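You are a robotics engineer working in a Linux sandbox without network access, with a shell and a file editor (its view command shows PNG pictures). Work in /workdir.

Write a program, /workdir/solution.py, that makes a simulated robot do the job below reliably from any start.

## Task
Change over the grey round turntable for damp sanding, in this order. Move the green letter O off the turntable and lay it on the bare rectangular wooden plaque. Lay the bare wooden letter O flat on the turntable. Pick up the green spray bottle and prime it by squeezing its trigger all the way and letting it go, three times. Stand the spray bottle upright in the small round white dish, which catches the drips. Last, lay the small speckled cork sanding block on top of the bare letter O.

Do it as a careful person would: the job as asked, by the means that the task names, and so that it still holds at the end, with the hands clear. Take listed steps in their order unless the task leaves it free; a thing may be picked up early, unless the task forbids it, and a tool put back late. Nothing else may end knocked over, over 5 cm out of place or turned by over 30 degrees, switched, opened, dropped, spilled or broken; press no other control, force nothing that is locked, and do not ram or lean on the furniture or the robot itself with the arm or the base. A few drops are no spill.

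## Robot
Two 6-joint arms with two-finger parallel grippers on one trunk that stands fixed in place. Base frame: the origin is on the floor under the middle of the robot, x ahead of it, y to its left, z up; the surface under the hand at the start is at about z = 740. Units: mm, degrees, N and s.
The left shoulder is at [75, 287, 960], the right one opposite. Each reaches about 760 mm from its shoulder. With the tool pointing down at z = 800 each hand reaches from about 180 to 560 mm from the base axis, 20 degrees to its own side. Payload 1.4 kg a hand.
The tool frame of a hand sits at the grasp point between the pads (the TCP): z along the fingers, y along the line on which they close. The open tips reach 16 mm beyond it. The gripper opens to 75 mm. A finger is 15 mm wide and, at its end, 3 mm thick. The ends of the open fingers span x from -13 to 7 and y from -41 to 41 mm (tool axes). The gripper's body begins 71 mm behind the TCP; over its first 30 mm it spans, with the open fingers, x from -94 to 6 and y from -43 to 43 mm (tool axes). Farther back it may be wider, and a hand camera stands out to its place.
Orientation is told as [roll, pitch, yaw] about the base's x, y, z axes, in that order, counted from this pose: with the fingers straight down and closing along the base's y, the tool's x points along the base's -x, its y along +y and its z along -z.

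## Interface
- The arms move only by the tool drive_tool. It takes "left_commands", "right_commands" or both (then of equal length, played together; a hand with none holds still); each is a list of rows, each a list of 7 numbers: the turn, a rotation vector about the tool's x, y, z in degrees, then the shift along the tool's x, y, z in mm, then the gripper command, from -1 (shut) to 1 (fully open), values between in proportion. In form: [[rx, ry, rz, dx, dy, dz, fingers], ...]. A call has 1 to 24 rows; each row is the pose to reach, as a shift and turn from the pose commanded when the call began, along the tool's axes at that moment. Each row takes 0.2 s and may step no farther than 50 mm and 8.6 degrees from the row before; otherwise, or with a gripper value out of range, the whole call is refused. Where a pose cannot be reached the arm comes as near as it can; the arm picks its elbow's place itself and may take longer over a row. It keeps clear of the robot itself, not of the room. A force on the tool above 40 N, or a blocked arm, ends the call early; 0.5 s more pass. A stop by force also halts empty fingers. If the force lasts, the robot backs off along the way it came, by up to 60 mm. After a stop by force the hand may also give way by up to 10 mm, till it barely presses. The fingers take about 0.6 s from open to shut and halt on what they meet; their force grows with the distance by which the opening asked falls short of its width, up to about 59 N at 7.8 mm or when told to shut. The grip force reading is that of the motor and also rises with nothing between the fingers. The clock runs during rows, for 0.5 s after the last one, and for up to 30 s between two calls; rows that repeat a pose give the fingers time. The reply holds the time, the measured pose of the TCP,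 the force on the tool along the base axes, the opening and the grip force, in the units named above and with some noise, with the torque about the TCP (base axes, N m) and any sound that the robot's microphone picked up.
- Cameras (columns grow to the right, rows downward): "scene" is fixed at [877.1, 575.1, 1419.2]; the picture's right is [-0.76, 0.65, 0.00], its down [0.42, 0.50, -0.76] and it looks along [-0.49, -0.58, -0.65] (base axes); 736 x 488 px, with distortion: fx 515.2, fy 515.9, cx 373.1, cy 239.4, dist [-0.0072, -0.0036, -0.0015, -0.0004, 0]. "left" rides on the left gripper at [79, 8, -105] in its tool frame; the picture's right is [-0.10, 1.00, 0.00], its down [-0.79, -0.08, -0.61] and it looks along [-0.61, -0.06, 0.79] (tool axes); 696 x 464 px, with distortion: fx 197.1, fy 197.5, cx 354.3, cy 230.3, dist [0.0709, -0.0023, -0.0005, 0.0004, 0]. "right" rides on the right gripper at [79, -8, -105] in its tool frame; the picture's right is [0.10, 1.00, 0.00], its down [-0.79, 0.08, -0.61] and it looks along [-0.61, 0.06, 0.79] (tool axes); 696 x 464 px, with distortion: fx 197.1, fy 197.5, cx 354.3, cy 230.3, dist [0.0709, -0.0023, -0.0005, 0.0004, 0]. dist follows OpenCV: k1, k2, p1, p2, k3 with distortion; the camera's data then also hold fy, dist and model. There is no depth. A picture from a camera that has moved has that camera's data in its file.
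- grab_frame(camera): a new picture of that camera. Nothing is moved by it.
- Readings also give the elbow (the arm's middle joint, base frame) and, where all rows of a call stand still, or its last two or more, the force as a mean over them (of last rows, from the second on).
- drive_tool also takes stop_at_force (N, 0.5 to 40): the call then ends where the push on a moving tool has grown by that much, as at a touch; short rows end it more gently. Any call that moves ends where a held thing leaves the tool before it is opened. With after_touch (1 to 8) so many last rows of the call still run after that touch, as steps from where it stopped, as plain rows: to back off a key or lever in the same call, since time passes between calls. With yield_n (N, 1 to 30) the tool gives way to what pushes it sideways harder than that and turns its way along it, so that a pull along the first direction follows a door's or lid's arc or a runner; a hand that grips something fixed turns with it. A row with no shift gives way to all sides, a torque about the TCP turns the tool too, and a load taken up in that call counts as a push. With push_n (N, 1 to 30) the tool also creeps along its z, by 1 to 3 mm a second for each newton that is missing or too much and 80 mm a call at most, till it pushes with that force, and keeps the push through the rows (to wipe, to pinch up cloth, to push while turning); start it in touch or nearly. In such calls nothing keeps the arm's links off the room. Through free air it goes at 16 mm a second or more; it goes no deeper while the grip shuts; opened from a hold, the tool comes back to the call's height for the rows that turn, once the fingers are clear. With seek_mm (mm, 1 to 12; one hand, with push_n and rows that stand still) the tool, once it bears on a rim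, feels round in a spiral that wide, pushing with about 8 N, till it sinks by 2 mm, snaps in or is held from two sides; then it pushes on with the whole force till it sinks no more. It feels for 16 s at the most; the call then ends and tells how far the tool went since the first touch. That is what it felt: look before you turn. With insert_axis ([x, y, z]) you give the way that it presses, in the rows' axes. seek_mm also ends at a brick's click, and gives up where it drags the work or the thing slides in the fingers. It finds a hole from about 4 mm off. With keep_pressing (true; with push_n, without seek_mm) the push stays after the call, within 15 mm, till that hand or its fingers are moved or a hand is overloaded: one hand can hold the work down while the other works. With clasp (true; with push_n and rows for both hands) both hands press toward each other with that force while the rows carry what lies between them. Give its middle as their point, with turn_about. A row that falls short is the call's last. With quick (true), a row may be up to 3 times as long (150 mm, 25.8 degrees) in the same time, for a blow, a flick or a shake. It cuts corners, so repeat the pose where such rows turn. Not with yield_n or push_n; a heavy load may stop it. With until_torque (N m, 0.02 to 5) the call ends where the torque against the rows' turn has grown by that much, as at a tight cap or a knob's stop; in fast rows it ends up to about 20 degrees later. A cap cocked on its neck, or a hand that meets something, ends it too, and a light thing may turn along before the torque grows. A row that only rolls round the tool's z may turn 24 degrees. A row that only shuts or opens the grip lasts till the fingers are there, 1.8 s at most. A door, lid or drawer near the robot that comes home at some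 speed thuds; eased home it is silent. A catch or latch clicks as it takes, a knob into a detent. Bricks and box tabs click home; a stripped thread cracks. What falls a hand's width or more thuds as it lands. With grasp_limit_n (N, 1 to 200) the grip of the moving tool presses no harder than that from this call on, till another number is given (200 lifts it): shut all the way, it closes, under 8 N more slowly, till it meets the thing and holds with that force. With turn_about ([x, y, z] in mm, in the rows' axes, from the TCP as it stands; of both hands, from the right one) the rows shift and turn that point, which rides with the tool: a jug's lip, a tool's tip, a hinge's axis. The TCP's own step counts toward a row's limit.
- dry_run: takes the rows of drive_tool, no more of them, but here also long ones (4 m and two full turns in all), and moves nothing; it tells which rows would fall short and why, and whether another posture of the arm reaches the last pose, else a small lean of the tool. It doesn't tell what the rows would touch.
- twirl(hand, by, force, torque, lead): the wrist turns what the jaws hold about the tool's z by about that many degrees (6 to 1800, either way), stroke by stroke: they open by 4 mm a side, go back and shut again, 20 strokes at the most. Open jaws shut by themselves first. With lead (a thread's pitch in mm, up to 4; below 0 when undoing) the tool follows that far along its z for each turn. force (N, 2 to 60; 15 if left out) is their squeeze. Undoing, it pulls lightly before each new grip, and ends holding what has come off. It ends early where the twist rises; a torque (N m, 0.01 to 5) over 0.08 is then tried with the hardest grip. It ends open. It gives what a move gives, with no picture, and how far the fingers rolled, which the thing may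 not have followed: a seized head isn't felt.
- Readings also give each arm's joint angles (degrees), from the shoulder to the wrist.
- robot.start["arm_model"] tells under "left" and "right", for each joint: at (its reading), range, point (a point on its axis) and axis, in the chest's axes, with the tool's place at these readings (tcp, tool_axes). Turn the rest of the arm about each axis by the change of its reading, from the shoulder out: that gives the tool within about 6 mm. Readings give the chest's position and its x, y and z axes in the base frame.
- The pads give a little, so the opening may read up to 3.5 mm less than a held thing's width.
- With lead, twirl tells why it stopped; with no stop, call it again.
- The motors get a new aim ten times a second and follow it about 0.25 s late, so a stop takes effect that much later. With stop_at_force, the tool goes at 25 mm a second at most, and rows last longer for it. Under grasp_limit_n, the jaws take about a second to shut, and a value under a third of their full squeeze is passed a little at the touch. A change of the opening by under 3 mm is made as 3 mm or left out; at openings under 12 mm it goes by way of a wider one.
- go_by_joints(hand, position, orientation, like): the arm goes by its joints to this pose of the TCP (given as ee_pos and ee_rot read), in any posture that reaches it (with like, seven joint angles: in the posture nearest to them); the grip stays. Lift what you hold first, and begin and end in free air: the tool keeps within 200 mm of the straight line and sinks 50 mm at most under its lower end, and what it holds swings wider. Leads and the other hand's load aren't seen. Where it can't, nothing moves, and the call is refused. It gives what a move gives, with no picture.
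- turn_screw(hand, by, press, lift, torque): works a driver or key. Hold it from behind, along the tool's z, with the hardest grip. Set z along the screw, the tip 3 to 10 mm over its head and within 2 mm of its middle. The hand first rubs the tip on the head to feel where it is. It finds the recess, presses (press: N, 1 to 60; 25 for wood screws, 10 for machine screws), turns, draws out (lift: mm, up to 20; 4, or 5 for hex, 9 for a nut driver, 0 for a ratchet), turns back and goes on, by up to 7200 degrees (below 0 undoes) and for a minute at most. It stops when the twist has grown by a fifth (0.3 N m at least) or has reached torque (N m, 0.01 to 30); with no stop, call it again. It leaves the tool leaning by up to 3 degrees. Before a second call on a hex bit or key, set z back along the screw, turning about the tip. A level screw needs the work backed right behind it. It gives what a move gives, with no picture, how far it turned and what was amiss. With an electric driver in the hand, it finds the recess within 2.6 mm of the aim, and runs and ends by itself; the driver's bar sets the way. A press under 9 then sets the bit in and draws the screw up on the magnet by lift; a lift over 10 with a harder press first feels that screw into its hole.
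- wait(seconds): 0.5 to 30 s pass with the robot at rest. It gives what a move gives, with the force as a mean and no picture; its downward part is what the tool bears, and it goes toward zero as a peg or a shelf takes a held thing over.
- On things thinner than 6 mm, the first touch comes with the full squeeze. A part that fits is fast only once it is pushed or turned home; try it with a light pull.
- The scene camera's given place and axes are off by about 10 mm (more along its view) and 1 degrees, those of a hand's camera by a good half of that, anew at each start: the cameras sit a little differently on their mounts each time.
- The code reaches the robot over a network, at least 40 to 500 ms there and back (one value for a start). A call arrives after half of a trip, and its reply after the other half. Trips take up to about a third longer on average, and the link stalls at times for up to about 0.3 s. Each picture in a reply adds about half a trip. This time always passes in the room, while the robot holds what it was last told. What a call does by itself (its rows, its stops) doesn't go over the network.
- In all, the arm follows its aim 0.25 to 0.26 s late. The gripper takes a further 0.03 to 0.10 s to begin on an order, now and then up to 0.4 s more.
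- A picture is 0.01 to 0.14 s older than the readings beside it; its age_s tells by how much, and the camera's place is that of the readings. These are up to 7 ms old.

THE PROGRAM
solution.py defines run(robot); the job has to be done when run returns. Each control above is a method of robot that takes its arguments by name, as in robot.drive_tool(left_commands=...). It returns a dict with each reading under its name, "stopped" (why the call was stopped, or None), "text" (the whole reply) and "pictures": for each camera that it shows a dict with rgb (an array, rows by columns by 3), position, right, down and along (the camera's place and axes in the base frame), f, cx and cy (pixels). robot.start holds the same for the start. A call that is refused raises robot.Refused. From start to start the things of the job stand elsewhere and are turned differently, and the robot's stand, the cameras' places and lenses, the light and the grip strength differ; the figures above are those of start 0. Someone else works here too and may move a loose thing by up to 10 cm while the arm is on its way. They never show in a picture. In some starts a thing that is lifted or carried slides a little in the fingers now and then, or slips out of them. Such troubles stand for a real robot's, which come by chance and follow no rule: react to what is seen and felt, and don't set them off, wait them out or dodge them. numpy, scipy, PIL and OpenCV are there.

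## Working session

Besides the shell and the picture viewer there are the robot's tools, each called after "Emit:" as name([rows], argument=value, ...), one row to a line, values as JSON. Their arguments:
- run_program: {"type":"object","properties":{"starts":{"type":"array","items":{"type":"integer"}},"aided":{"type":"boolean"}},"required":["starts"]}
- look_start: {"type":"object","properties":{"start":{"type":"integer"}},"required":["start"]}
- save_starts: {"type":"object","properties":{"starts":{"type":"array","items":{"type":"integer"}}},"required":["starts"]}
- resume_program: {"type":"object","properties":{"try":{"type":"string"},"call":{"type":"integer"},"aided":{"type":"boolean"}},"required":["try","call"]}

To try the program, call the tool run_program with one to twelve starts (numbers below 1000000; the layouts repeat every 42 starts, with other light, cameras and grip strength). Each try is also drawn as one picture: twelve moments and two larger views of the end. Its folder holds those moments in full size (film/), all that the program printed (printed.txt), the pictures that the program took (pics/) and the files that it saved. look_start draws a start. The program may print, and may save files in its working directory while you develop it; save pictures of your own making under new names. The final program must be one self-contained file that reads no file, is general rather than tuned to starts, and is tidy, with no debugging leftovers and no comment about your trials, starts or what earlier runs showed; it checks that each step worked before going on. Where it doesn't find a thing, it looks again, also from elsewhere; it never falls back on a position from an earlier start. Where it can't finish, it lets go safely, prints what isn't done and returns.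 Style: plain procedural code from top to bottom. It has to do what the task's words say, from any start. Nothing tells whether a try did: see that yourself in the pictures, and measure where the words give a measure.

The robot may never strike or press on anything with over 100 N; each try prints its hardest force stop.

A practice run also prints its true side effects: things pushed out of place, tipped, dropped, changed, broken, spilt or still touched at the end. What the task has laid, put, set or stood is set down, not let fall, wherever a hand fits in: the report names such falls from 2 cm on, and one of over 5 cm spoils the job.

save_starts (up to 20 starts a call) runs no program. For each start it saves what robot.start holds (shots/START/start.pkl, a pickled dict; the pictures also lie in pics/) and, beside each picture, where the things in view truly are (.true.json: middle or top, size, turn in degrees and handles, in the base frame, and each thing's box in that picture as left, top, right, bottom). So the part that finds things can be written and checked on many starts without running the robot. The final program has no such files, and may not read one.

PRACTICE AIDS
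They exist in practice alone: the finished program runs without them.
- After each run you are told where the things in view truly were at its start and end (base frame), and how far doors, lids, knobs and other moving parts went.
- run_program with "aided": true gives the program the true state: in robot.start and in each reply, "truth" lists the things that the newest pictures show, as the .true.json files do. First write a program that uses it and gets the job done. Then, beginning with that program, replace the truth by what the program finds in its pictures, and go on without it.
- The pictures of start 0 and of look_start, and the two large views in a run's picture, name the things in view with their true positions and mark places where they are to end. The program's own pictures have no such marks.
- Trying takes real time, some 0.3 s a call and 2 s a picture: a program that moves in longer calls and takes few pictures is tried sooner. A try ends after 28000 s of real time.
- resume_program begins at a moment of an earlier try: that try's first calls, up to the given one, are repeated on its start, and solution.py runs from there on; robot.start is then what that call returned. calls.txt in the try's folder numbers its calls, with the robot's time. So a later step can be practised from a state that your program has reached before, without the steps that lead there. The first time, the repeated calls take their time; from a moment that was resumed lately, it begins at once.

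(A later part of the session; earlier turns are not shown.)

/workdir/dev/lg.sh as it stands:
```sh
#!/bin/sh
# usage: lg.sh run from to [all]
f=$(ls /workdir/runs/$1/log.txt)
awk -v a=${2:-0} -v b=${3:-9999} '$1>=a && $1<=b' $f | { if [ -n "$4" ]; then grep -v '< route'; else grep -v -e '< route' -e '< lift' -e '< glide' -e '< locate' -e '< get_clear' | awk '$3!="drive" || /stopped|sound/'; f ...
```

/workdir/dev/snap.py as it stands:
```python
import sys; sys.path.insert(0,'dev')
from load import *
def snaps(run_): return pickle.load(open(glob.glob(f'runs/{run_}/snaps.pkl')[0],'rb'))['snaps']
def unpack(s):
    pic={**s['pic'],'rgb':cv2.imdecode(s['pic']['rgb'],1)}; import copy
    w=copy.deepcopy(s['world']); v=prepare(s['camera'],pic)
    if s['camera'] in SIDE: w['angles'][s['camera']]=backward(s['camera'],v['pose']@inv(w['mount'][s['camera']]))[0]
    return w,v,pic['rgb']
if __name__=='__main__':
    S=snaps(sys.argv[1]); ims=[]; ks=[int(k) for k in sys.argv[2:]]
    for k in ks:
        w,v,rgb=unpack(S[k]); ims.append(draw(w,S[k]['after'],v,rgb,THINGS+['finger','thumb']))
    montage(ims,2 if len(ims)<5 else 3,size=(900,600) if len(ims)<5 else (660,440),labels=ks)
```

```bash
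cd /workdir && W=140 dev/lg.sh 010_start0 104 185 all
```

```text
104 179.8 look#37 left want [bot] seen tur gre bot bar |
104 179.8 < home_in [left] miss [1.2 -0.7 -0.3] 0.2deg
105 183.0 drive l 9 [528.5 91. 933.2] w 70.0 f 0.0 [1. 0.4 2.3] 
105 183.0 < glide [left] miss [-1. 1.4 -0.9] 0.3deg
106 184.4 drive l 2 [528.7 91.3 932.7] w 23.8 f 58.9 [0. -0.2 1.3] 
107 187.0 drive l 10 [529.8 91. 978.6] w 17.1 f 0.1 [2.4 -0.9 -2.2] 
107 187.0 < lift [left]
108 187.0 look#38 left want [bot] seen tur gre bar | tur(5,-10,-0) bot(27,-18,49 tilt 0/1)
108 187.0 < pick [left, bottle]
110 190.7 drive l 8 [553.3 128.7 988.7] w 0.0 f 43.3 [-5. 2.5 -2.5] 
110 190.7 !! travel RuntimeError(the bottle slipped out of the left hand)
111 192.1 drive l 2 [553.6 129.5 988.4] w 60.2 f 0.0 [-3.9 1.2 -1.6] 
112 193.3 drive r 2 [234.2 -498.5 1048.6] w 59.6 f 0.0 [-0.6 -0.5 0.5] 
112 193.3 < get_clear []
113 193.3 look#39 scene want [dis, bot] seen tur gre bot bar dis pla blo | gre(5,-0,-0) bar(5,-1,-0) pla(4,0,-0) dis(4,1,0) tur(4,-1,-0) bot
113 193.3 < locate [dish, bottle]
113 193.3 < plan [bottle] cost 0.3 left [495.9 94.4 953. ] h-25 t45 spot False
115 197.4 drive r 8 [228.9 -501.5 1048.5] w 59.6 f 0.1 [2. -1.7 1.6] 
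115 197.4 < travel [right] [233.6 -506.8 1050. ] h-50 t20 miss [-0.5 -0.4 -0.4]
117 200.4 drive l 8 [502.8 103.1 992.5] w 60.2 f 0.2 [9.5 -3.1 3.7] 
117 200.4 < travel [left] [495.9 94.4 1013. ] h-25 t45 miss [0.8 -0.2 -0.6]
118 201.4 drive l 2 [501.9 102.6 991.6] w 70.3 f 0.1 [2.1 -1. -0.3] 
119 201.4 look#40 left want [bot] seen tur gre bot bar | gre(5,-0,-0) bar(4,-1,-0) pla(4,0,-0) blo(3,-1,-1) dis(4,1,0) tur(5,-1,-0) bot(8,-2
120 204.2 drive l 4 [504.7 103.6 964.7] w 70.3 f 0.0 [3.4 -2.1 2.6] 
120 204.2 < glide [left] miss [-1.2 1.2 -2. ] 0.2deg
121 204.2 look#41 left want [bot] seen tur gre bot bar | gre(5,0,-0) bar(5,-1,-0) pla(4,1,-0) dis(4,1,0) tur(10,-7,0) bot(8,-2,0)
121 204.2 < home_in [left] miss [-1.9 -0.1 -2. ] 0.3deg
122 208.1 drive l 9 [505.8 104.3 931.8] w 70.3 f 0.1 [0.2 -0.3 2. ] 
122 208.1 < glide [left] miss [-1. 0.9 -0.2] 0.2deg
123 209.4 drive l 2 [505.8 104.4 930.5] w 23.8 f 59.5 [-2.2 0.8 1.4] 
124 212.1 drive l 10 [494.3 110.2 962.5] w 23.8 f 59.2 [-5.1 2.2 -10.7] 
124 212.1 < lift [left]
125 212.1 look#42 left want [bot] seen tur gre bot bar dis | gre(5,0,-0) bar(5,-1,-0) pla(4,1,-0) dis(3,0,0) tur(10,-7,0) bot(6,1,1 tilt 5/6
125 212.1 < pick [left, bottle]
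127 215.8 drive l 8 [481.4 188.2 971.7] w 23.8 f 59.3 [6. -2.5 -3.1] 
127 215.8 < travel [left] [483.9 180.1 1005.8] h-0 t46 miss [-6.6 0.8 -15.8]
128 215.8 look#43 scene want [bot] seen tur gre bot bar dis pla blo | gre(5,-0,-0) bar(4,-1,-0) pla(4,0,-0) dis(4,1,0) tur(4,-1,-0) bot(5,1,
129 217.6 drive r 2 [228.5 -501.4 1048.3] w 74.5 f 0.1 [1.7 -1.3 1.5] 
131 223.8 drive r 24 [628.2 -231.1 1018.1] w 74.5 f 0.2 [-0.9 -0.3 2.1] 
132 227.8 drive r 17 [484.8 114.4 924. ] w 74.5 f 0.1 [-0.3 -0.2 1.5] 
132 227.8 < travel [right] [485.3 111.5 919.9] h90 t97 miss [1. -0.8 2.4]
133 227.8 look#44 right want [bot] seen | gre(5,-0,-0) bar(4,-1,-0) pla(4,1,-0) dis(4,1,0) tur(4,-1,-0) bot(3,0,3 tilt 2/2)
133 227.8 < get_clear []
135 234.7 drive r 24 [566.6 -376.2 1033.8] w 74.5 f 0.1 [-1.3 0.2 -2.8] 
136 238.7 drive r 17 [230.2 -500.6 1048.1] w 74.5 f 0.0 [2.1 -0.7 1. ] 
136 238.7 < travel [right] [233.6 -506.8 1050. ] h-50 t20 miss [0.5 1. -1.2]
138 241.6 drive l 8 [483.5 188.6 970.8] w 23.8 f 59.2 [-6.9 1.7 -6.5] 
138 241.6 < travel [left] [485.7 180.4 1003.7] h0 t45 miss [-6.2 0.4 -14.5]
139 241.6 look#45 scene want [bot] seen tur gre bot bar dis pla blo | gre(5,-0,-0) bar(4,-1,-0) pla(4,0,-0) dis(4,1,0) tur(4,-1,-0) bot(4,1,
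141 248.2 drive r 24 [629.4 -230.5 1016. ] w 74.5 f 0.0 [-2.4 -0.2 2.6] 
142 252.1 drive r 17 [485. 116. 924.] w 74.5 f 0.1 [-2.3 -1.3 3.9] 
142 252.1 < travel [right] [486.4 112. 918.3] h90 t97 miss [0.5 0.6 3.1]
143 252.1 look#46 right want [bot] seen bot | gre(5,-0,-0) bar(4,-1,-0) pla(4,0,-0) dis(4,1,0) tur(4,-1,-0) bot(3,1,2 tilt 2/3)
144 254.1 drive r 4 [485. 148.3 923.6] w 74.5 f 0.1 [2.2 0.8 -1.6] 
144 254.1 < glide [right] miss [0.6 1.1 -2.3] 0.2deg
145 254.1 look#47 right want [bot] seen | gre(5,-0,-0) bar(4,-1,-0) pla(4,0,-0) dis(4,1,0) tur(4,-1,-0) bot(4,1,2 tilt 2/3)
146 255.5 drive r 1 [485.4 145.9 921.4] w 74.5 f 0.1 [6.3 4.3 -3.5] 
146 255.5 < glide [right] miss [0.9 -1.3 -4.5] 0.6deg
147 256.2 drive r 1 [483.1 147.9 926.3] w 74.5 f 0.0 [-2.5 -1.5 1.5] 
147 256.2 < glide [right] miss [-1.5 0.7 0.3] 0.3deg
148 256.2 look#48 right want [bot] seen | gre(5,-0,-0) bar(4,-1,-0) pla(4,0,-0) dis(4,1,0) tur(4,-1,-0) bot(4,1,3 tilt 2/3)
148 256.2 < home_in [right] miss [-1.5 0.7 0.7] 0.4deg
149 259.9 drive r 10 [484.5 185.5 933.4] w 74.5 f 0.0 [-5.9 -5. 2.9] 
149 259.9 < glide [right] miss [-0.3 0.6 2.7] 0.5deg
150 261.0 drive r 2 [484.4 185.7 934.1] w 63.6 f 0.0 [-4.2 -4.2 1.8] 
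151 262.0 drive r 2 [482. 187. 933.5] w 58.0 f 8.5 [4.5 3.2 0.4] 
152 263.6 drive r 5 [478.7 186.3 932.9] w 51.8 f 58.2 [4.5 1.8 -0.4] 
153 265.2 drive r 5 [484.7 186.3 932.3] w 74.8 f 0.1 [-4. -2.6 1.4] 
153 265.2 < squeeze_trigger [right] True
154 266.4 drive r 2 [484. 186.9 932.5] w 63.8 f 0.4 [-3.2 -1.7 2.3] 
155 267.3 drive r 2 [482. 188. 932.6] w 58.2 f 8.9 [3.6 2.3 1.3] 
156 268.9 drive r 5 [478.1 187.2 932.1] w 51.5 f 58.8 [3.3 1.2 -0.5] 
157 270.5 drive r 5 [484.4 186.3 930.9] w 74.5 f 0.0 [-4.2 -3.6 1.7] 
157 270.5 < squeeze_trigger [right] True
158 271.7 drive r 2 [483.8 186.5 931.1] w 63.6 f 0.1 [-3.9 -2.5 1. ] 
159 272.6 drive r 2 [481.5 187.4 931.5] w 58.0 f 8.5 [2.1 2.4 -0.3] 
160 274.2 drive r 5 [478.1 187. 931.1] w 51.5 f 58.5 [4.2 1.8 0.4] 
161 275.8 drive r 5 [484.5 186.6 931.2] w 75.0 f 0.1 [-4.9 -3.4 2.2] 
161 275.8 < squeeze_trigger [right] True
162 278.2 drive r 9 [483.7 116.7 916.8] w 75.0 f 0.1 [4.8 2.4 -2.1] 
162 278.2 < glide [right] miss [-0.5 -0.4 -5.9] 0.9deg
163 278.2 look#49 right want [bot] seen | gre(5,-0,-0) bar(4,-1,-0) pla(4,0,-0) dis(4,1,0) tur(4,-1,-0) bot(5,1,4 tilt 3/3)
165 284.9 drive r 24 [569.2 -377. 1033.4] w 75.0 f 0.0 [4.4 -2. -0.1] 
166 288.9 drive r 17 [229.7 -500.6 1048.8] w 75.0 f 0.1 [0.4 -0.9 0.3] 
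166 288.9 < travel [right] [233.6 -506.8 1050. ] h-50 t20 miss [-0.2 1.4 -0.6]
168 292.5 drive l 11 [596.3 284.3 985.9] w 23.8 f 59.2 [-5.4 -0.1 -5.8] 
168 292.5 < travel [left] [602.3 284.9 1017.6] h-2 t44 miss [-8.8 0.4 -13.3]
169 292.5 look#50 scene want [bot, dis] seen tur gre bot bar dis pla | gre(5,-0,-0) bar(5,-1,-0) pla(5,0,-0) dis(4,1,0) tur(4,-1,-0) bot(5,1
170 292.5 look#51 left want [bot, dis] seen tur gre bot | gre(5,-0,-0) bar(4,-1,-0) pla(5,1,-0) dis(4,1,0) tur(5,-1,-0) bot(4,2,4 tilt 4/5)
172 296.5 drive l 8 [603.8 284.3 987. ] w 23.8 f 58.9 [5.4 -0.3 -3.6] 
172 296.5 < travel [left] [603.8 284.7 1019.6] h-3 t45 miss [-4.4 0.1 -12.9]
173 296.5 look#52 scene want [bot, dis] seen tur gre bot bar dis pla | gre(5,-0,-0) bar(4,-1,-0) pla(5,0,-0) dis(4,1,0) tur(5,-1,-0) bot(7,5
174 296.5 look#53 left want [bot, dis] seen tur gre bot | gre(5,-1,-0) bar(4,-1,-0) pla(5,1,-0) dis(4,1,0) tur(5,-1,-0) bot(2,3,7 tilt 3/5)
176 300.6 drive l 8 [604.7 283.8 983.2] w 23.8 f 59.1 [8.9 -0.5 -2.3] 
178 303.8 drive l 8 [604.9 284.1 980.8] w 23.8 f 59.4 [-7.2 0.4 -9.9] 
180 307.0 drive l 8 [603.5 282.3 973. ] w 23.8 f 59.0 [-0.5 0.4 -8.9] 
180 307.0 !! travel RuntimeError(the left hand did not arrive)
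180 307.0 !! set_down RuntimeError(the left hand did not arrive)
181 309.4 drive l 9 [592.3 283.9 993.6] w 23.8 f 58.9 [14.4 -0.6 1. ] 
181 309.4 < lift [left]
181 309.4 < get_clear []
183 312.4 drive l 8 [605.9 276.1 992.3] w 23.8 f 59.3 [-14.6 -0.4 -9. ] 
183 312.4 < travel [left] [604.6 283.4 1018.9] h-2 t46 miss [-5.9 -6.9 -9.5]
184 312.4 look#54 scene want [bot, dis] seen tur gre bot bar dis pla | gre(5,-0,-0) bar(4,-1,-0) pla(4,1,-0) dis(4,2,0) tur(4,-1,-0) bot(10,
185 312.4 look#55 left want [bot, dis] seen tur gre bot | gre(5,-0,-0) bar(4,-1,-0) pla(5,1,-0) dis(4,2,0) tur(5,-1,-0) bot(3,4,7 tilt 3/4)
185 312.4 < set_down [left, bottle, dish] False
```

```bash
cd /workdir && export OMP_NUM_THREADS=1; python dev/snap.py 010_start0 35 36 43 44 47 48 49 50 51
```

```text
(no output)
```

View /tmp/a.png

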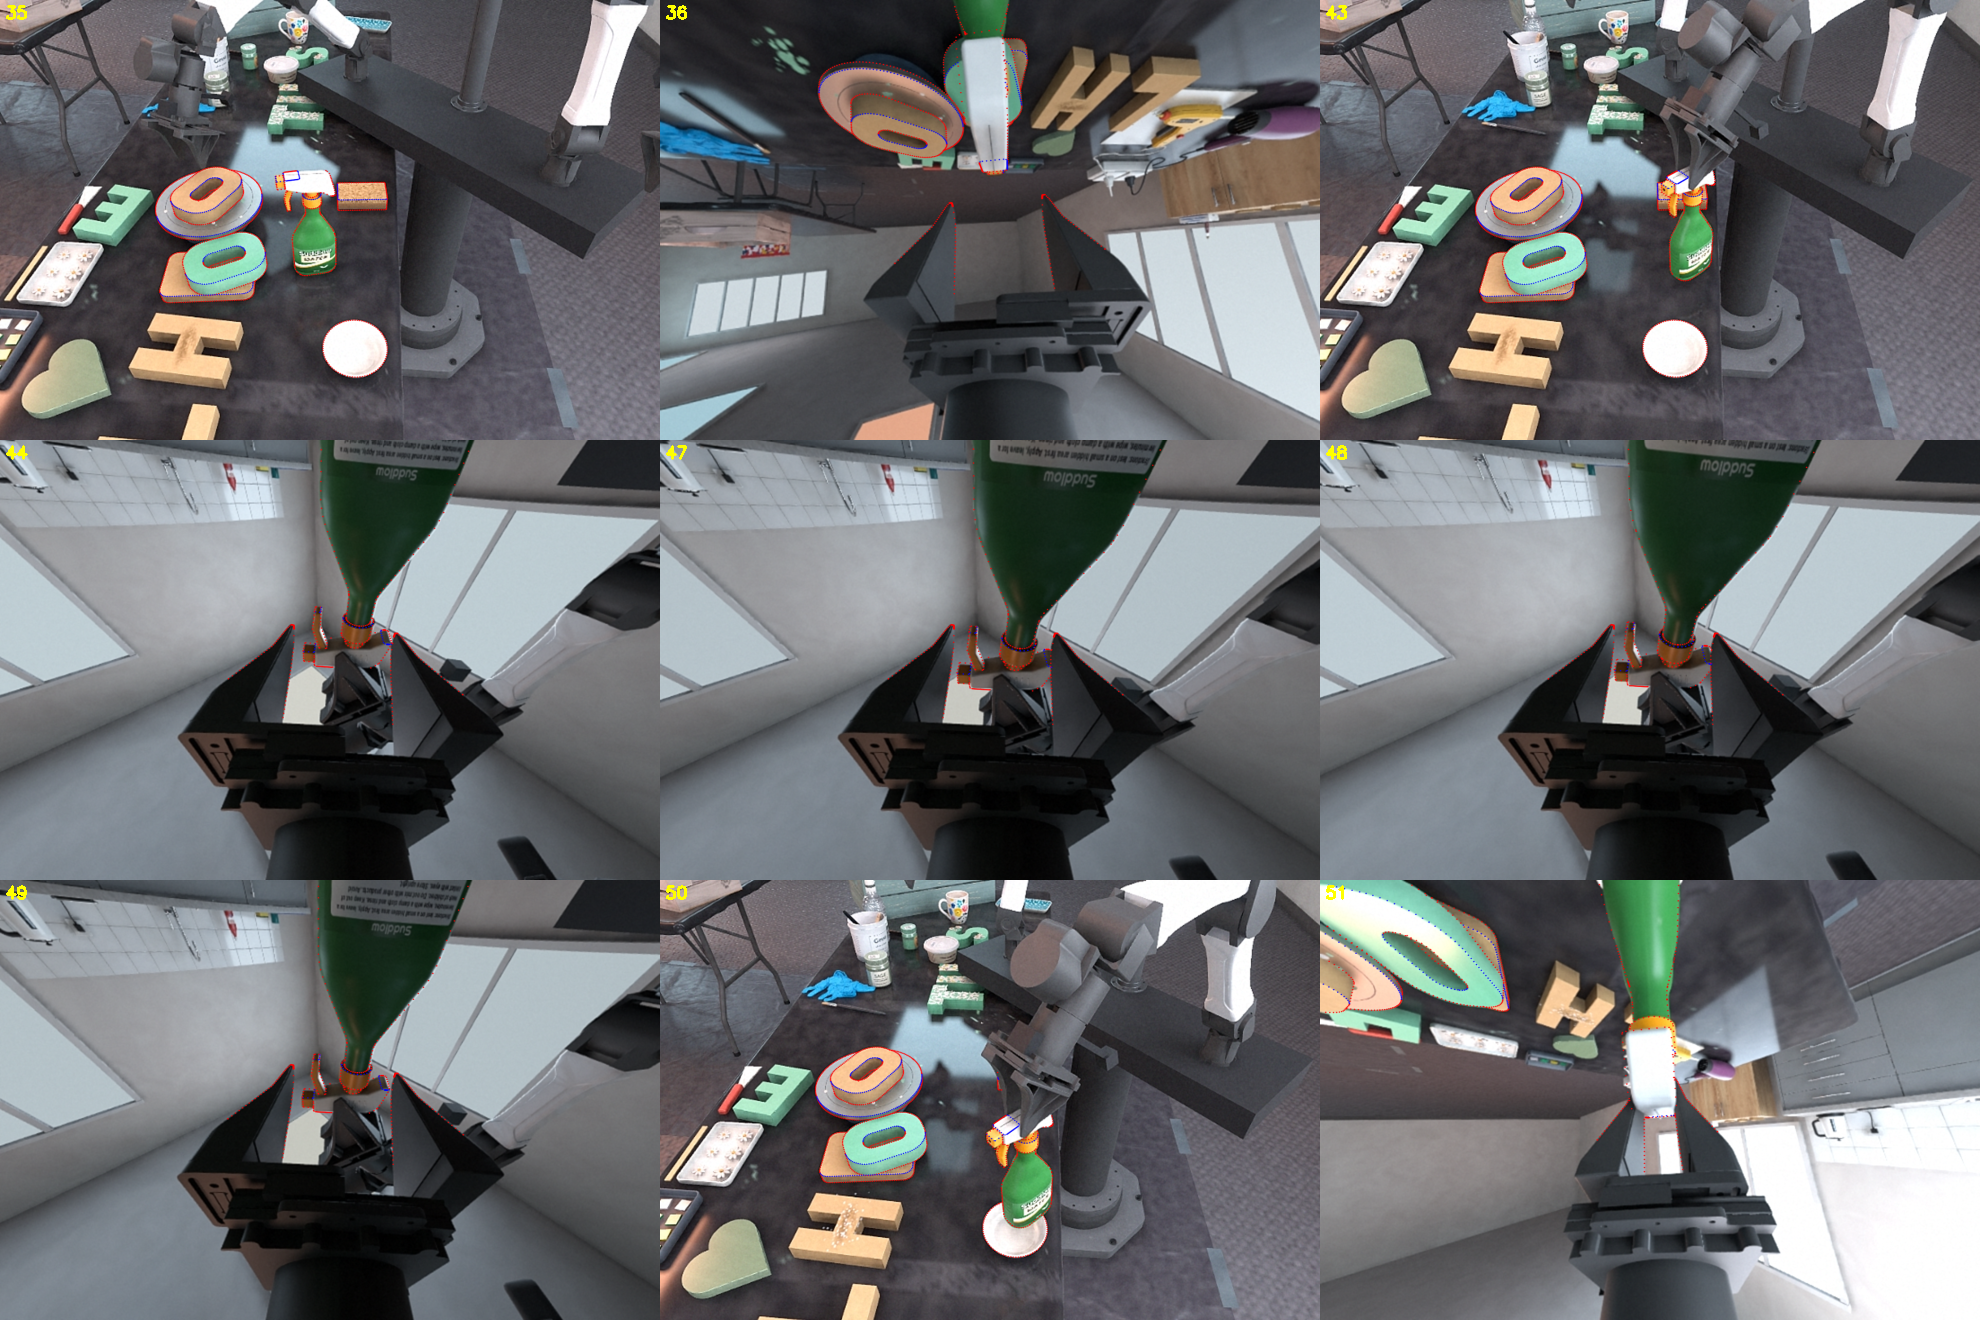

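```bash
cd /workdir && W=130 dev/lg.sh 010_start1 12 125 all | grep -v -e glide -e '< l' | head -110
```

```text
 13 46.4 drive l 19 [228.2 502.7 1048. ] w 75.0 f 0.1 [1.2 -0.1 -0.2] 
 13 46.4 < travel [left] [233.6 506.8 1050. ] h50 t20 miss [-1.1 -3. -2.9]
 14 46.4 look#6 scene want [tur] seen tur gre bot bar dis pla blo | gre(-1,-3,-0) bar(-2,-4,0) blo(-3,-4,-0) tur(-3,-2,0)
 16 53.0 drive l 16 [473.1 377.2 1019. ] w 75.0 f 0.0 [-8.4 -0.2 -4.6] 
 16 53.0 < travel [left] [470.5 376. 1018.8] h8 t24 miss [3.7 -1.1 -0.3]
 17 53.0 look#7 left want [tur] seen tur gre dis pla | gre(-1,-3,-1) bar(-2,-4,0) pla(-0,-3,-1) blo(-3,-3,-0) tur(-2,-3,1)
 19 61.1 drive r 22 [239.3 -509.1 1036.1] w 75.0 f 0.1 [3.3 -1.6 2.8] 
 19 61.1 < travel [right] [233.6 -506.8 1050. ] h-50 t20 miss [-0.6 1.5 0.9]
 20 61.1 look#8 scene want [tur] seen tur gre bot bar dis pla blo | gre(-0,-3,-1) bar(-2,-4,0) blo(-3,-3,-0)
 22 68.7 drive r 20 [272.2 -198.5 1001.8] w 75.0 f 0.0 [-1.2 -2. -1.6] 
 22 68.7 < travel [right] [265.3 -197.6 1016. ] h19 t11 miss [-2.4 -0.5 0.7]
 23 68.7 look#9 right want [tur] seen tur gre bot bar blo | gre(-0,-3,-1) bar(-2,-4,0) blo(-2,-3,-0)
 25 77.1 drive l 16 [227.8 505.5 1051.7] w 75.0 f 0.1 [3.4 1.7 2.1] 
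 25 77.1 < travel [left] [233.6 506.8 1050. ] h50 t20 miss [-1. -0.8 1.6]
 26 77.1 look#10 scene want [tur] seen tur gre bot bar dis pla blo | gre(-0,-3,-1) bar(-2,-4,-0) pla(1,-3,-1) blo(-3,-3,-0)
 28 85.2 drive l 24 [547. 252.7 1018.1] w 75.0 f 0.1 [-2.7 2. 0.4] 
 29 86.4 drive l 1 [551.6 232.1 1015.6] w 75.0 f 0.0 [-8.1 0.9 -2.5] 
 29 86.4 < travel [left] [552.1 230.1 1015.4] h-12 t41 miss [-1.3 -0.2 0.8]
 30 86.4 look#11 left want [tur] seen tur gre bar pla | gre(-0,-4,-1) bar(-2,-4,-0) pla(1,-3,-1) blo(-3,-2,-0)
 32 94.0 drive r 20 [243. -511.6 1032.5] w 75.0 f 0.1 [-2. 4.5 -4.9] 
 32 94.0 < travel [right] [233.6 -506.8 1050. ] h-50 t20 miss [2.8 -2.1 -0.7]
 33 94.0 look#12 scene want [] seen tur gre bot bar dis pla blo | gre(0,-4,-1) bar(-2,-4,-0) pla(1,-3,-1) blo(-3,-3,-0) tur(-2,-3,
 34 94.0 look#13 scene want [pla, gre] seen tur gre bot bar dis pla blo | gre(-0,-3,-1) bar(-2,-4,-0) pla(1,-3,-1) blo(-3,-3,-0) t
 34 94.0 < plan [green O] cost 2.9 left [648.9 61.5 821.6] h-44 t47 spot False
 36 102.5 drive l 13 [651.4 60. 884.1] w 75.0 f 0.1 [-7.3 3.5 -0.3] 
 36 102.5 < travel [left] [648.9 61.5 881.6] h-44 t47 miss [1.4 -0.4 3.2]
 37 104.2 drive l 2 [651.3 59.9 884.2] w 64.0 f 0.1 [-5.5 1.7 -0.7] 
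 38 104.2 look#14 left want [gre] seen tur gre bar | gre(0,-4,-0) bar(-2,-4,0) pla(1,-4,-1) blo(-2,-3,-0) dis(2,-2,0) tur(-1,-3,1)
 39 107.7 drive l 4 [650.2 60.1 854. ] w 64.0 f 0.1 [-0.3 -0.3 2.2] 
 40 107.7 look#15 left want [gre] seen tur gre bar | bar(-2,-4,-0) pla(1,-4,-1) blo(-3,-3,-0)
 40 107.7 < home_in [left] miss [-2.1 -1.6 -5.2] 0.8deg
 41 112.4 drive l 8 [650.5 62.2 824. ] w 64.0 f 0.1 [1.3 -1.4 2.3] 
 42 114.5 drive l 2 [650.4 61.5 824.4] w 45.4 f 54.4 [-0.6 0. 3.2] 
 43 117.9 drive l 10 [656.7 60.6 885.8] w 0.0 f 41.8 [0. 0.9 -0.1] stopped in row 10 (left hand): the held thing left the tool; th
 43 117.9 !! lift RuntimeError(the green O slipped out of the left hand)
 43 117.9 !! pick RuntimeError(the green O slipped out of the left hand)
 44 119.7 drive l 2 [656.6 60.4 885.9] w 59.9 f 0.0 [-0.4 -0.5 -0.4] 
 44 119.7 < get_clear []
 45 119.7 look#16 scene want [pla, gre] seen tur gre bot bar dis pla blo | gre(2,-4,0) bar(-1,-4,-0) pla(2,-3,-1) blo(-2,-3,-0) di
 45 119.7 < plan [green O] cost 6.9 left [653. 55.1 827.5] h-57 t56 spot False
 47 124.9 drive l 8 [654. 53.6 886.7] w 59.9 f 0.1 [5.5 -1.4 0.5] 
 47 124.9 < travel [left] [653. 55.1 887.5] h-57 t56 miss [-0.5 0.4 -2.4]
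 48 126.8 drive l 2 [653.7 53.2 886.3] w 63.8 f 0.0 [-0.4 0.2 0.2] 
 49 126.8 look#17 left want [gre] seen tur gre bar | gre(2,-4,0) bar(-1,-4,-0) pla(2,-3,-1) blo(-2,-3,-0) dis(3,-2,0) bot(1,-2,2)
 50 130.1 drive l 3 [654.5 53.7 867.2] w 63.8 f 0.1 [-1.8 0.5 1.3] 
 51 130.1 look#18 left want [gre] seen tur gre bar | gre(2,-3,0) bar(-1,-4,-0) pla(2,-3,-1) blo(-2,-3,-0) dis(3,-2,0) bot(1,-2,2)
 51 130.1 < home_in [left] miss [-0.6 -0.8 4.2] 0.3deg
 52 134.8 drive l 10 [653.8 55.6 826.2] w 63.8 f 0.0 [-1.5 0.4 1.9] 
 53 136.9 drive l 2 [655.7 54.8 828. ] w 43.1 f 55.0 [-2.6 0. 1.5] 
 54 139.9 drive l 10 [652.5 60. 867.5] w 38.2 f 54.2 [-1.4 -0.8 -4.4] 
 55 139.9 look#19 left want [gre] seen gre bar | gre(1,-2,2 tilt 11/12) bar(-1,-4,-0) pla(2,-3,-1) blo(-2,-3,-0) dis(3,-2,0) bot(1
 55 139.9 < pick [left, green O]
 57 148.0 drive l 21 [631.1 218.4 848.3] w 38.0 f 54.0 [-1.4 0.5 -1.8] 
 57 148.0 < travel [left] [637.1 217.1 848.1] h13 t43 miss [-4.9 1.1 -2. ]
 58 148.0 look#20 scene want [gre, pla] seen tur gre bot bar dis pla blo | gre(2,-3,-2 tilt 1/1) bar(-1,-4,-0) pla(2,-3,-1) blo(-2
 59 148.0 look#21 left want [gre, pla] seen gre pla | gre(3,-3,-1 tilt 1/1) bar(-1,-4,-0) pla(2,-3,-1) blo(-2,-3,-0) dis(3,-2,1) b
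 60 151.6 drive l 2 [632.8 219. 836.5] w 38.0 f 54.2 [-4.1 1.1 -0.4] 
 61 151.6 look#22 left want [gre, pla] seen gre pla | gre(3,-7,-0 tilt 1/0) bar(-1,-4,-0) pla(2,-6,-1) blo(-2,-3,-0) dis(3,-2,1) b
 62 153.9 drive l 1 [632.6 214.9 833.6] w 38.0 f 53.7 [-5.9 1.6 -2.2] 
 62 153.9 < home_in [left] miss [-1.5 0.2 -2.3] 0.3deg
 63 157.2 drive l 10 [632. 214.8 792.7] w 38.0 f 54.7 [0.7 0.2 0. ] 
 64 159.7 drive l 4 [632.7 216.5 790. ] w 38.0 f 53.6 [-3.6 0.2 6.4] 
 65 161.7 drive l 2 [632.9 216.4 791.1] w 58.0 f 0.1 [-0.3 0.2 0.1] 
 66 164.5 drive l 9 [632.6 216.9 850.3] w 58.0 f 0.0 [6.5 -1.8 -2.2] 
 67 164.5 look#23 left want [gre] seen tur gre | gre(3,-3,-1) bar(-1,-4,-0) pla(2,-6,-1) blo(-2,-3,-0) dis(3,-2,1) tur(-0,-3,0) bo
 67 164.5 < set_down [left, green O, plaque] True
 68 164.5 look#24 scene want [gre] seen tur gre bot bar dis blo | gre(3,-3,-0) bar(-1,-4,-0) pla(3,-5,-1) blo(-2,-3,-0) dis(3,-2,1
 69 164.5 look#25 scene want [tur, bar] seen tur gre bot bar dis blo | gre(2,-3,-0) bar(-1,-4,-0) pla(3,-4,-1) blo(-2,-3,-0) dis(3
 69 164.5 < plan [bare O] cost 0.4 right [499.9 -232. 764.5] h6 t47 spot False
 71 175.1 drive l 24 [348.3 512.1 1017.9] w 58.0 f 0.0 [4.9 1.1 2.3] 
 72 177.8 drive l 8 [227.2 505.3 1050.3] w 58.0 f 0.0 [2.6 1.4 1.4] 
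 72 177.8 < travel [left] [233.6 506.8 1050. ] h50 t20 miss [-0.9 0.4 -1. ]
 74 184.8 drive r 24 [499.7 -272.3 822.9] w 75.0 f 0.1 [1.1 -2. 1.6] 
 75 186.3 drive r 2 [497.8 -237. 808.7] w 75.0 f 0.0 [0.5 -0.5 2.4] 
 75 186.3 < travel [right] [499.9 -232. 824.5] h6 t47 miss [-2.8 -0.5 -0.5]
 76 187.9 drive r 2 [497.6 -237.1 807.9] w 64.0 f 0.2 [0.1 -0.6 2.2] 
 77 187.9 look#26 right want [bar] seen gre bar | gre(2,-3,-0) bar(8,1,-0) pla(2,-5,-1) blo(-3,-3,-0) dis(2,-2,1) tur(-1,-3,0) bot
 78 190.9 drive r 4 [516.8 -230. 786.6] w 64.0 f 0.0 [-3.8 -1.5 1.3] 
 79 190.9 look#27 right want [bar] seen tur bar | gre(3,-3,-0) bar(9,1,-0) pla(2,-5,-1) blo(-3,-3,-0) dis(2,-2,1) tur(17,-1,-1) bo
 79 190.9 < home_in [right] miss [0.5 -0.3 -0.2] 0.4deg
 80 195.1 drive r 9 [516.6 -228.4 752.7] w 64.0 f 0.0 [-1.4 -1.9 3.7] 
 81 196.7 drive r 2 [517. -227.9 753.3] w 35.7 f 54.5 [1.2 -0.3 2.8] 
 82 200.2 drive r 9 [514. -230.3 800.1] w 0.0 f 42.6 [0.3 0.2 1.2] stopped in row 9 (right hand): the held thing left the tool; th
 82 200.2 !! lift RuntimeError(the bare O slipped out of the right hand)
 82 200.2 !! pick RuntimeError(the bare O slipped out of the right hand)
 83 201.7 drive l 2 [226.3 505.2 1050.1] w 61.0 f 0.0 [0.4 0.2 0. ] 
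 84 203.4 drive r 2 [514.9 -229.8 801.1] w 59.7 f 0.1 [-0.1 0.8 -0.1] 
 84 203.4 < get_clear []
 85 203.4 look#28 scene want [tur, bar] seen tur gre bot bar dis blo | gre(2,-3,-0) bar(-0,-3,0) pla(3,-4,-1) blo(-2,-3,-0) dis(2,
 85 203.4 < plan [bare O] cost 1.2 right [505.5 -161.4 764.6] h3 t47 spot False
 87 208.9 drive l 8 [227.9 505.9 1050.9] w 61.0 f 0.0 [-3.1 -3.4 -4. ] 
 87 208.9 < travel [left] [233.6 506.8 1050. ] h50 t20 miss [-0.6 1. -0.5]
 89 212.7 drive r 8 [515. -165.3 812.6] w 59.7 f 0.1 [-7.2 -3.6 1.7] 
 89 212.7 < travel [right] [505.5 -161.4 824.6] h3 t47 miss [-0. -0.7 0.8]
 90 214.9 drive r 2 [515.8 -166.2 813. ] w 63.6 f 0.0 [0.5 0.4 0.4] 
 91 214.9 look#29 right want [bar] seen gre bar | gre(2,-3,-0) bar(3,-2,1) pla(2,-4,-1) blo(-3,-3,-0) tur(-3,-0,-0)
 92 218.0 drive r 4 [521.1 -159.9 786.5] w 63.6 f 0.0 [-4.8 -2.8 3.3] 
 93 218.0 look#30 right want [bar] seen tur bar | gre(2,-3,-0) bar(3,-2,1) pla(2,-3,-1) blo(-2,-3,-1) tur(25,31,-1)
 93 218.0 < home_in [right] miss [0.2 1.7 -0.5] 0.3deg
 94 222.1 drive r 9 [518. -162.5 751.4] w 63.6 f 0.3 [-5.5 -1.9 4.5] 
 95 223.8 drive r 2 [519.6 -161.3 752.9] w 36.5 f 54.9 [-3.7 0.9 3.7] 
 96 226.6 drive r 9 [515.1 -161.2 798. ] w 36.5 f 55.4 [-0.1 0.7 -6.1] 
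 97 226.6 look#31 right want [bar] seen tur bar | gre(2,-3,-0) bar(3,-3,1 tilt 2/2) pla(2,-3,-1) blo(-2,-3,-1) tur(11,5,0)
 97 226.6 < pick [right, bare O]
 99 234.0 drive r 20 [618.1 38.5 874.6] w 36.5 f 54.8 [-0.1 -0.5 -1.6] 
 99 234.0 < travel [right] [606.3 42.4 883.4] h47 t47 miss [-1.8 -0.6 3.1]
100 234.0 look#32 scene want [bar, tur] seen tur gre bot bar dis blo | gre(2,-2,-0) bar(-5,-2,-9 tilt 1/2) pla(2,-3,-1) blo(-2,-3,
101 234.0 look#33 right want [bar, tur] seen bar | gre(2,-2,-0) bar(-0,10,3 tilt 1/1) pla(2,-3,-1) blo(-2,-3,-1) tur(-2,-2,1)
102 238.2 drive r 4 [620.5 31.2 839.3] w 36.5 f 54.9 [0.2 0.1 0.8] 
103 238.2 look#34 right want [bar, tur] seen tur bar | gre(2,-2,-0) bar(1,7,1 tilt 1/1) pla(2,-3,-1) blo(-2,-3,-1)
```

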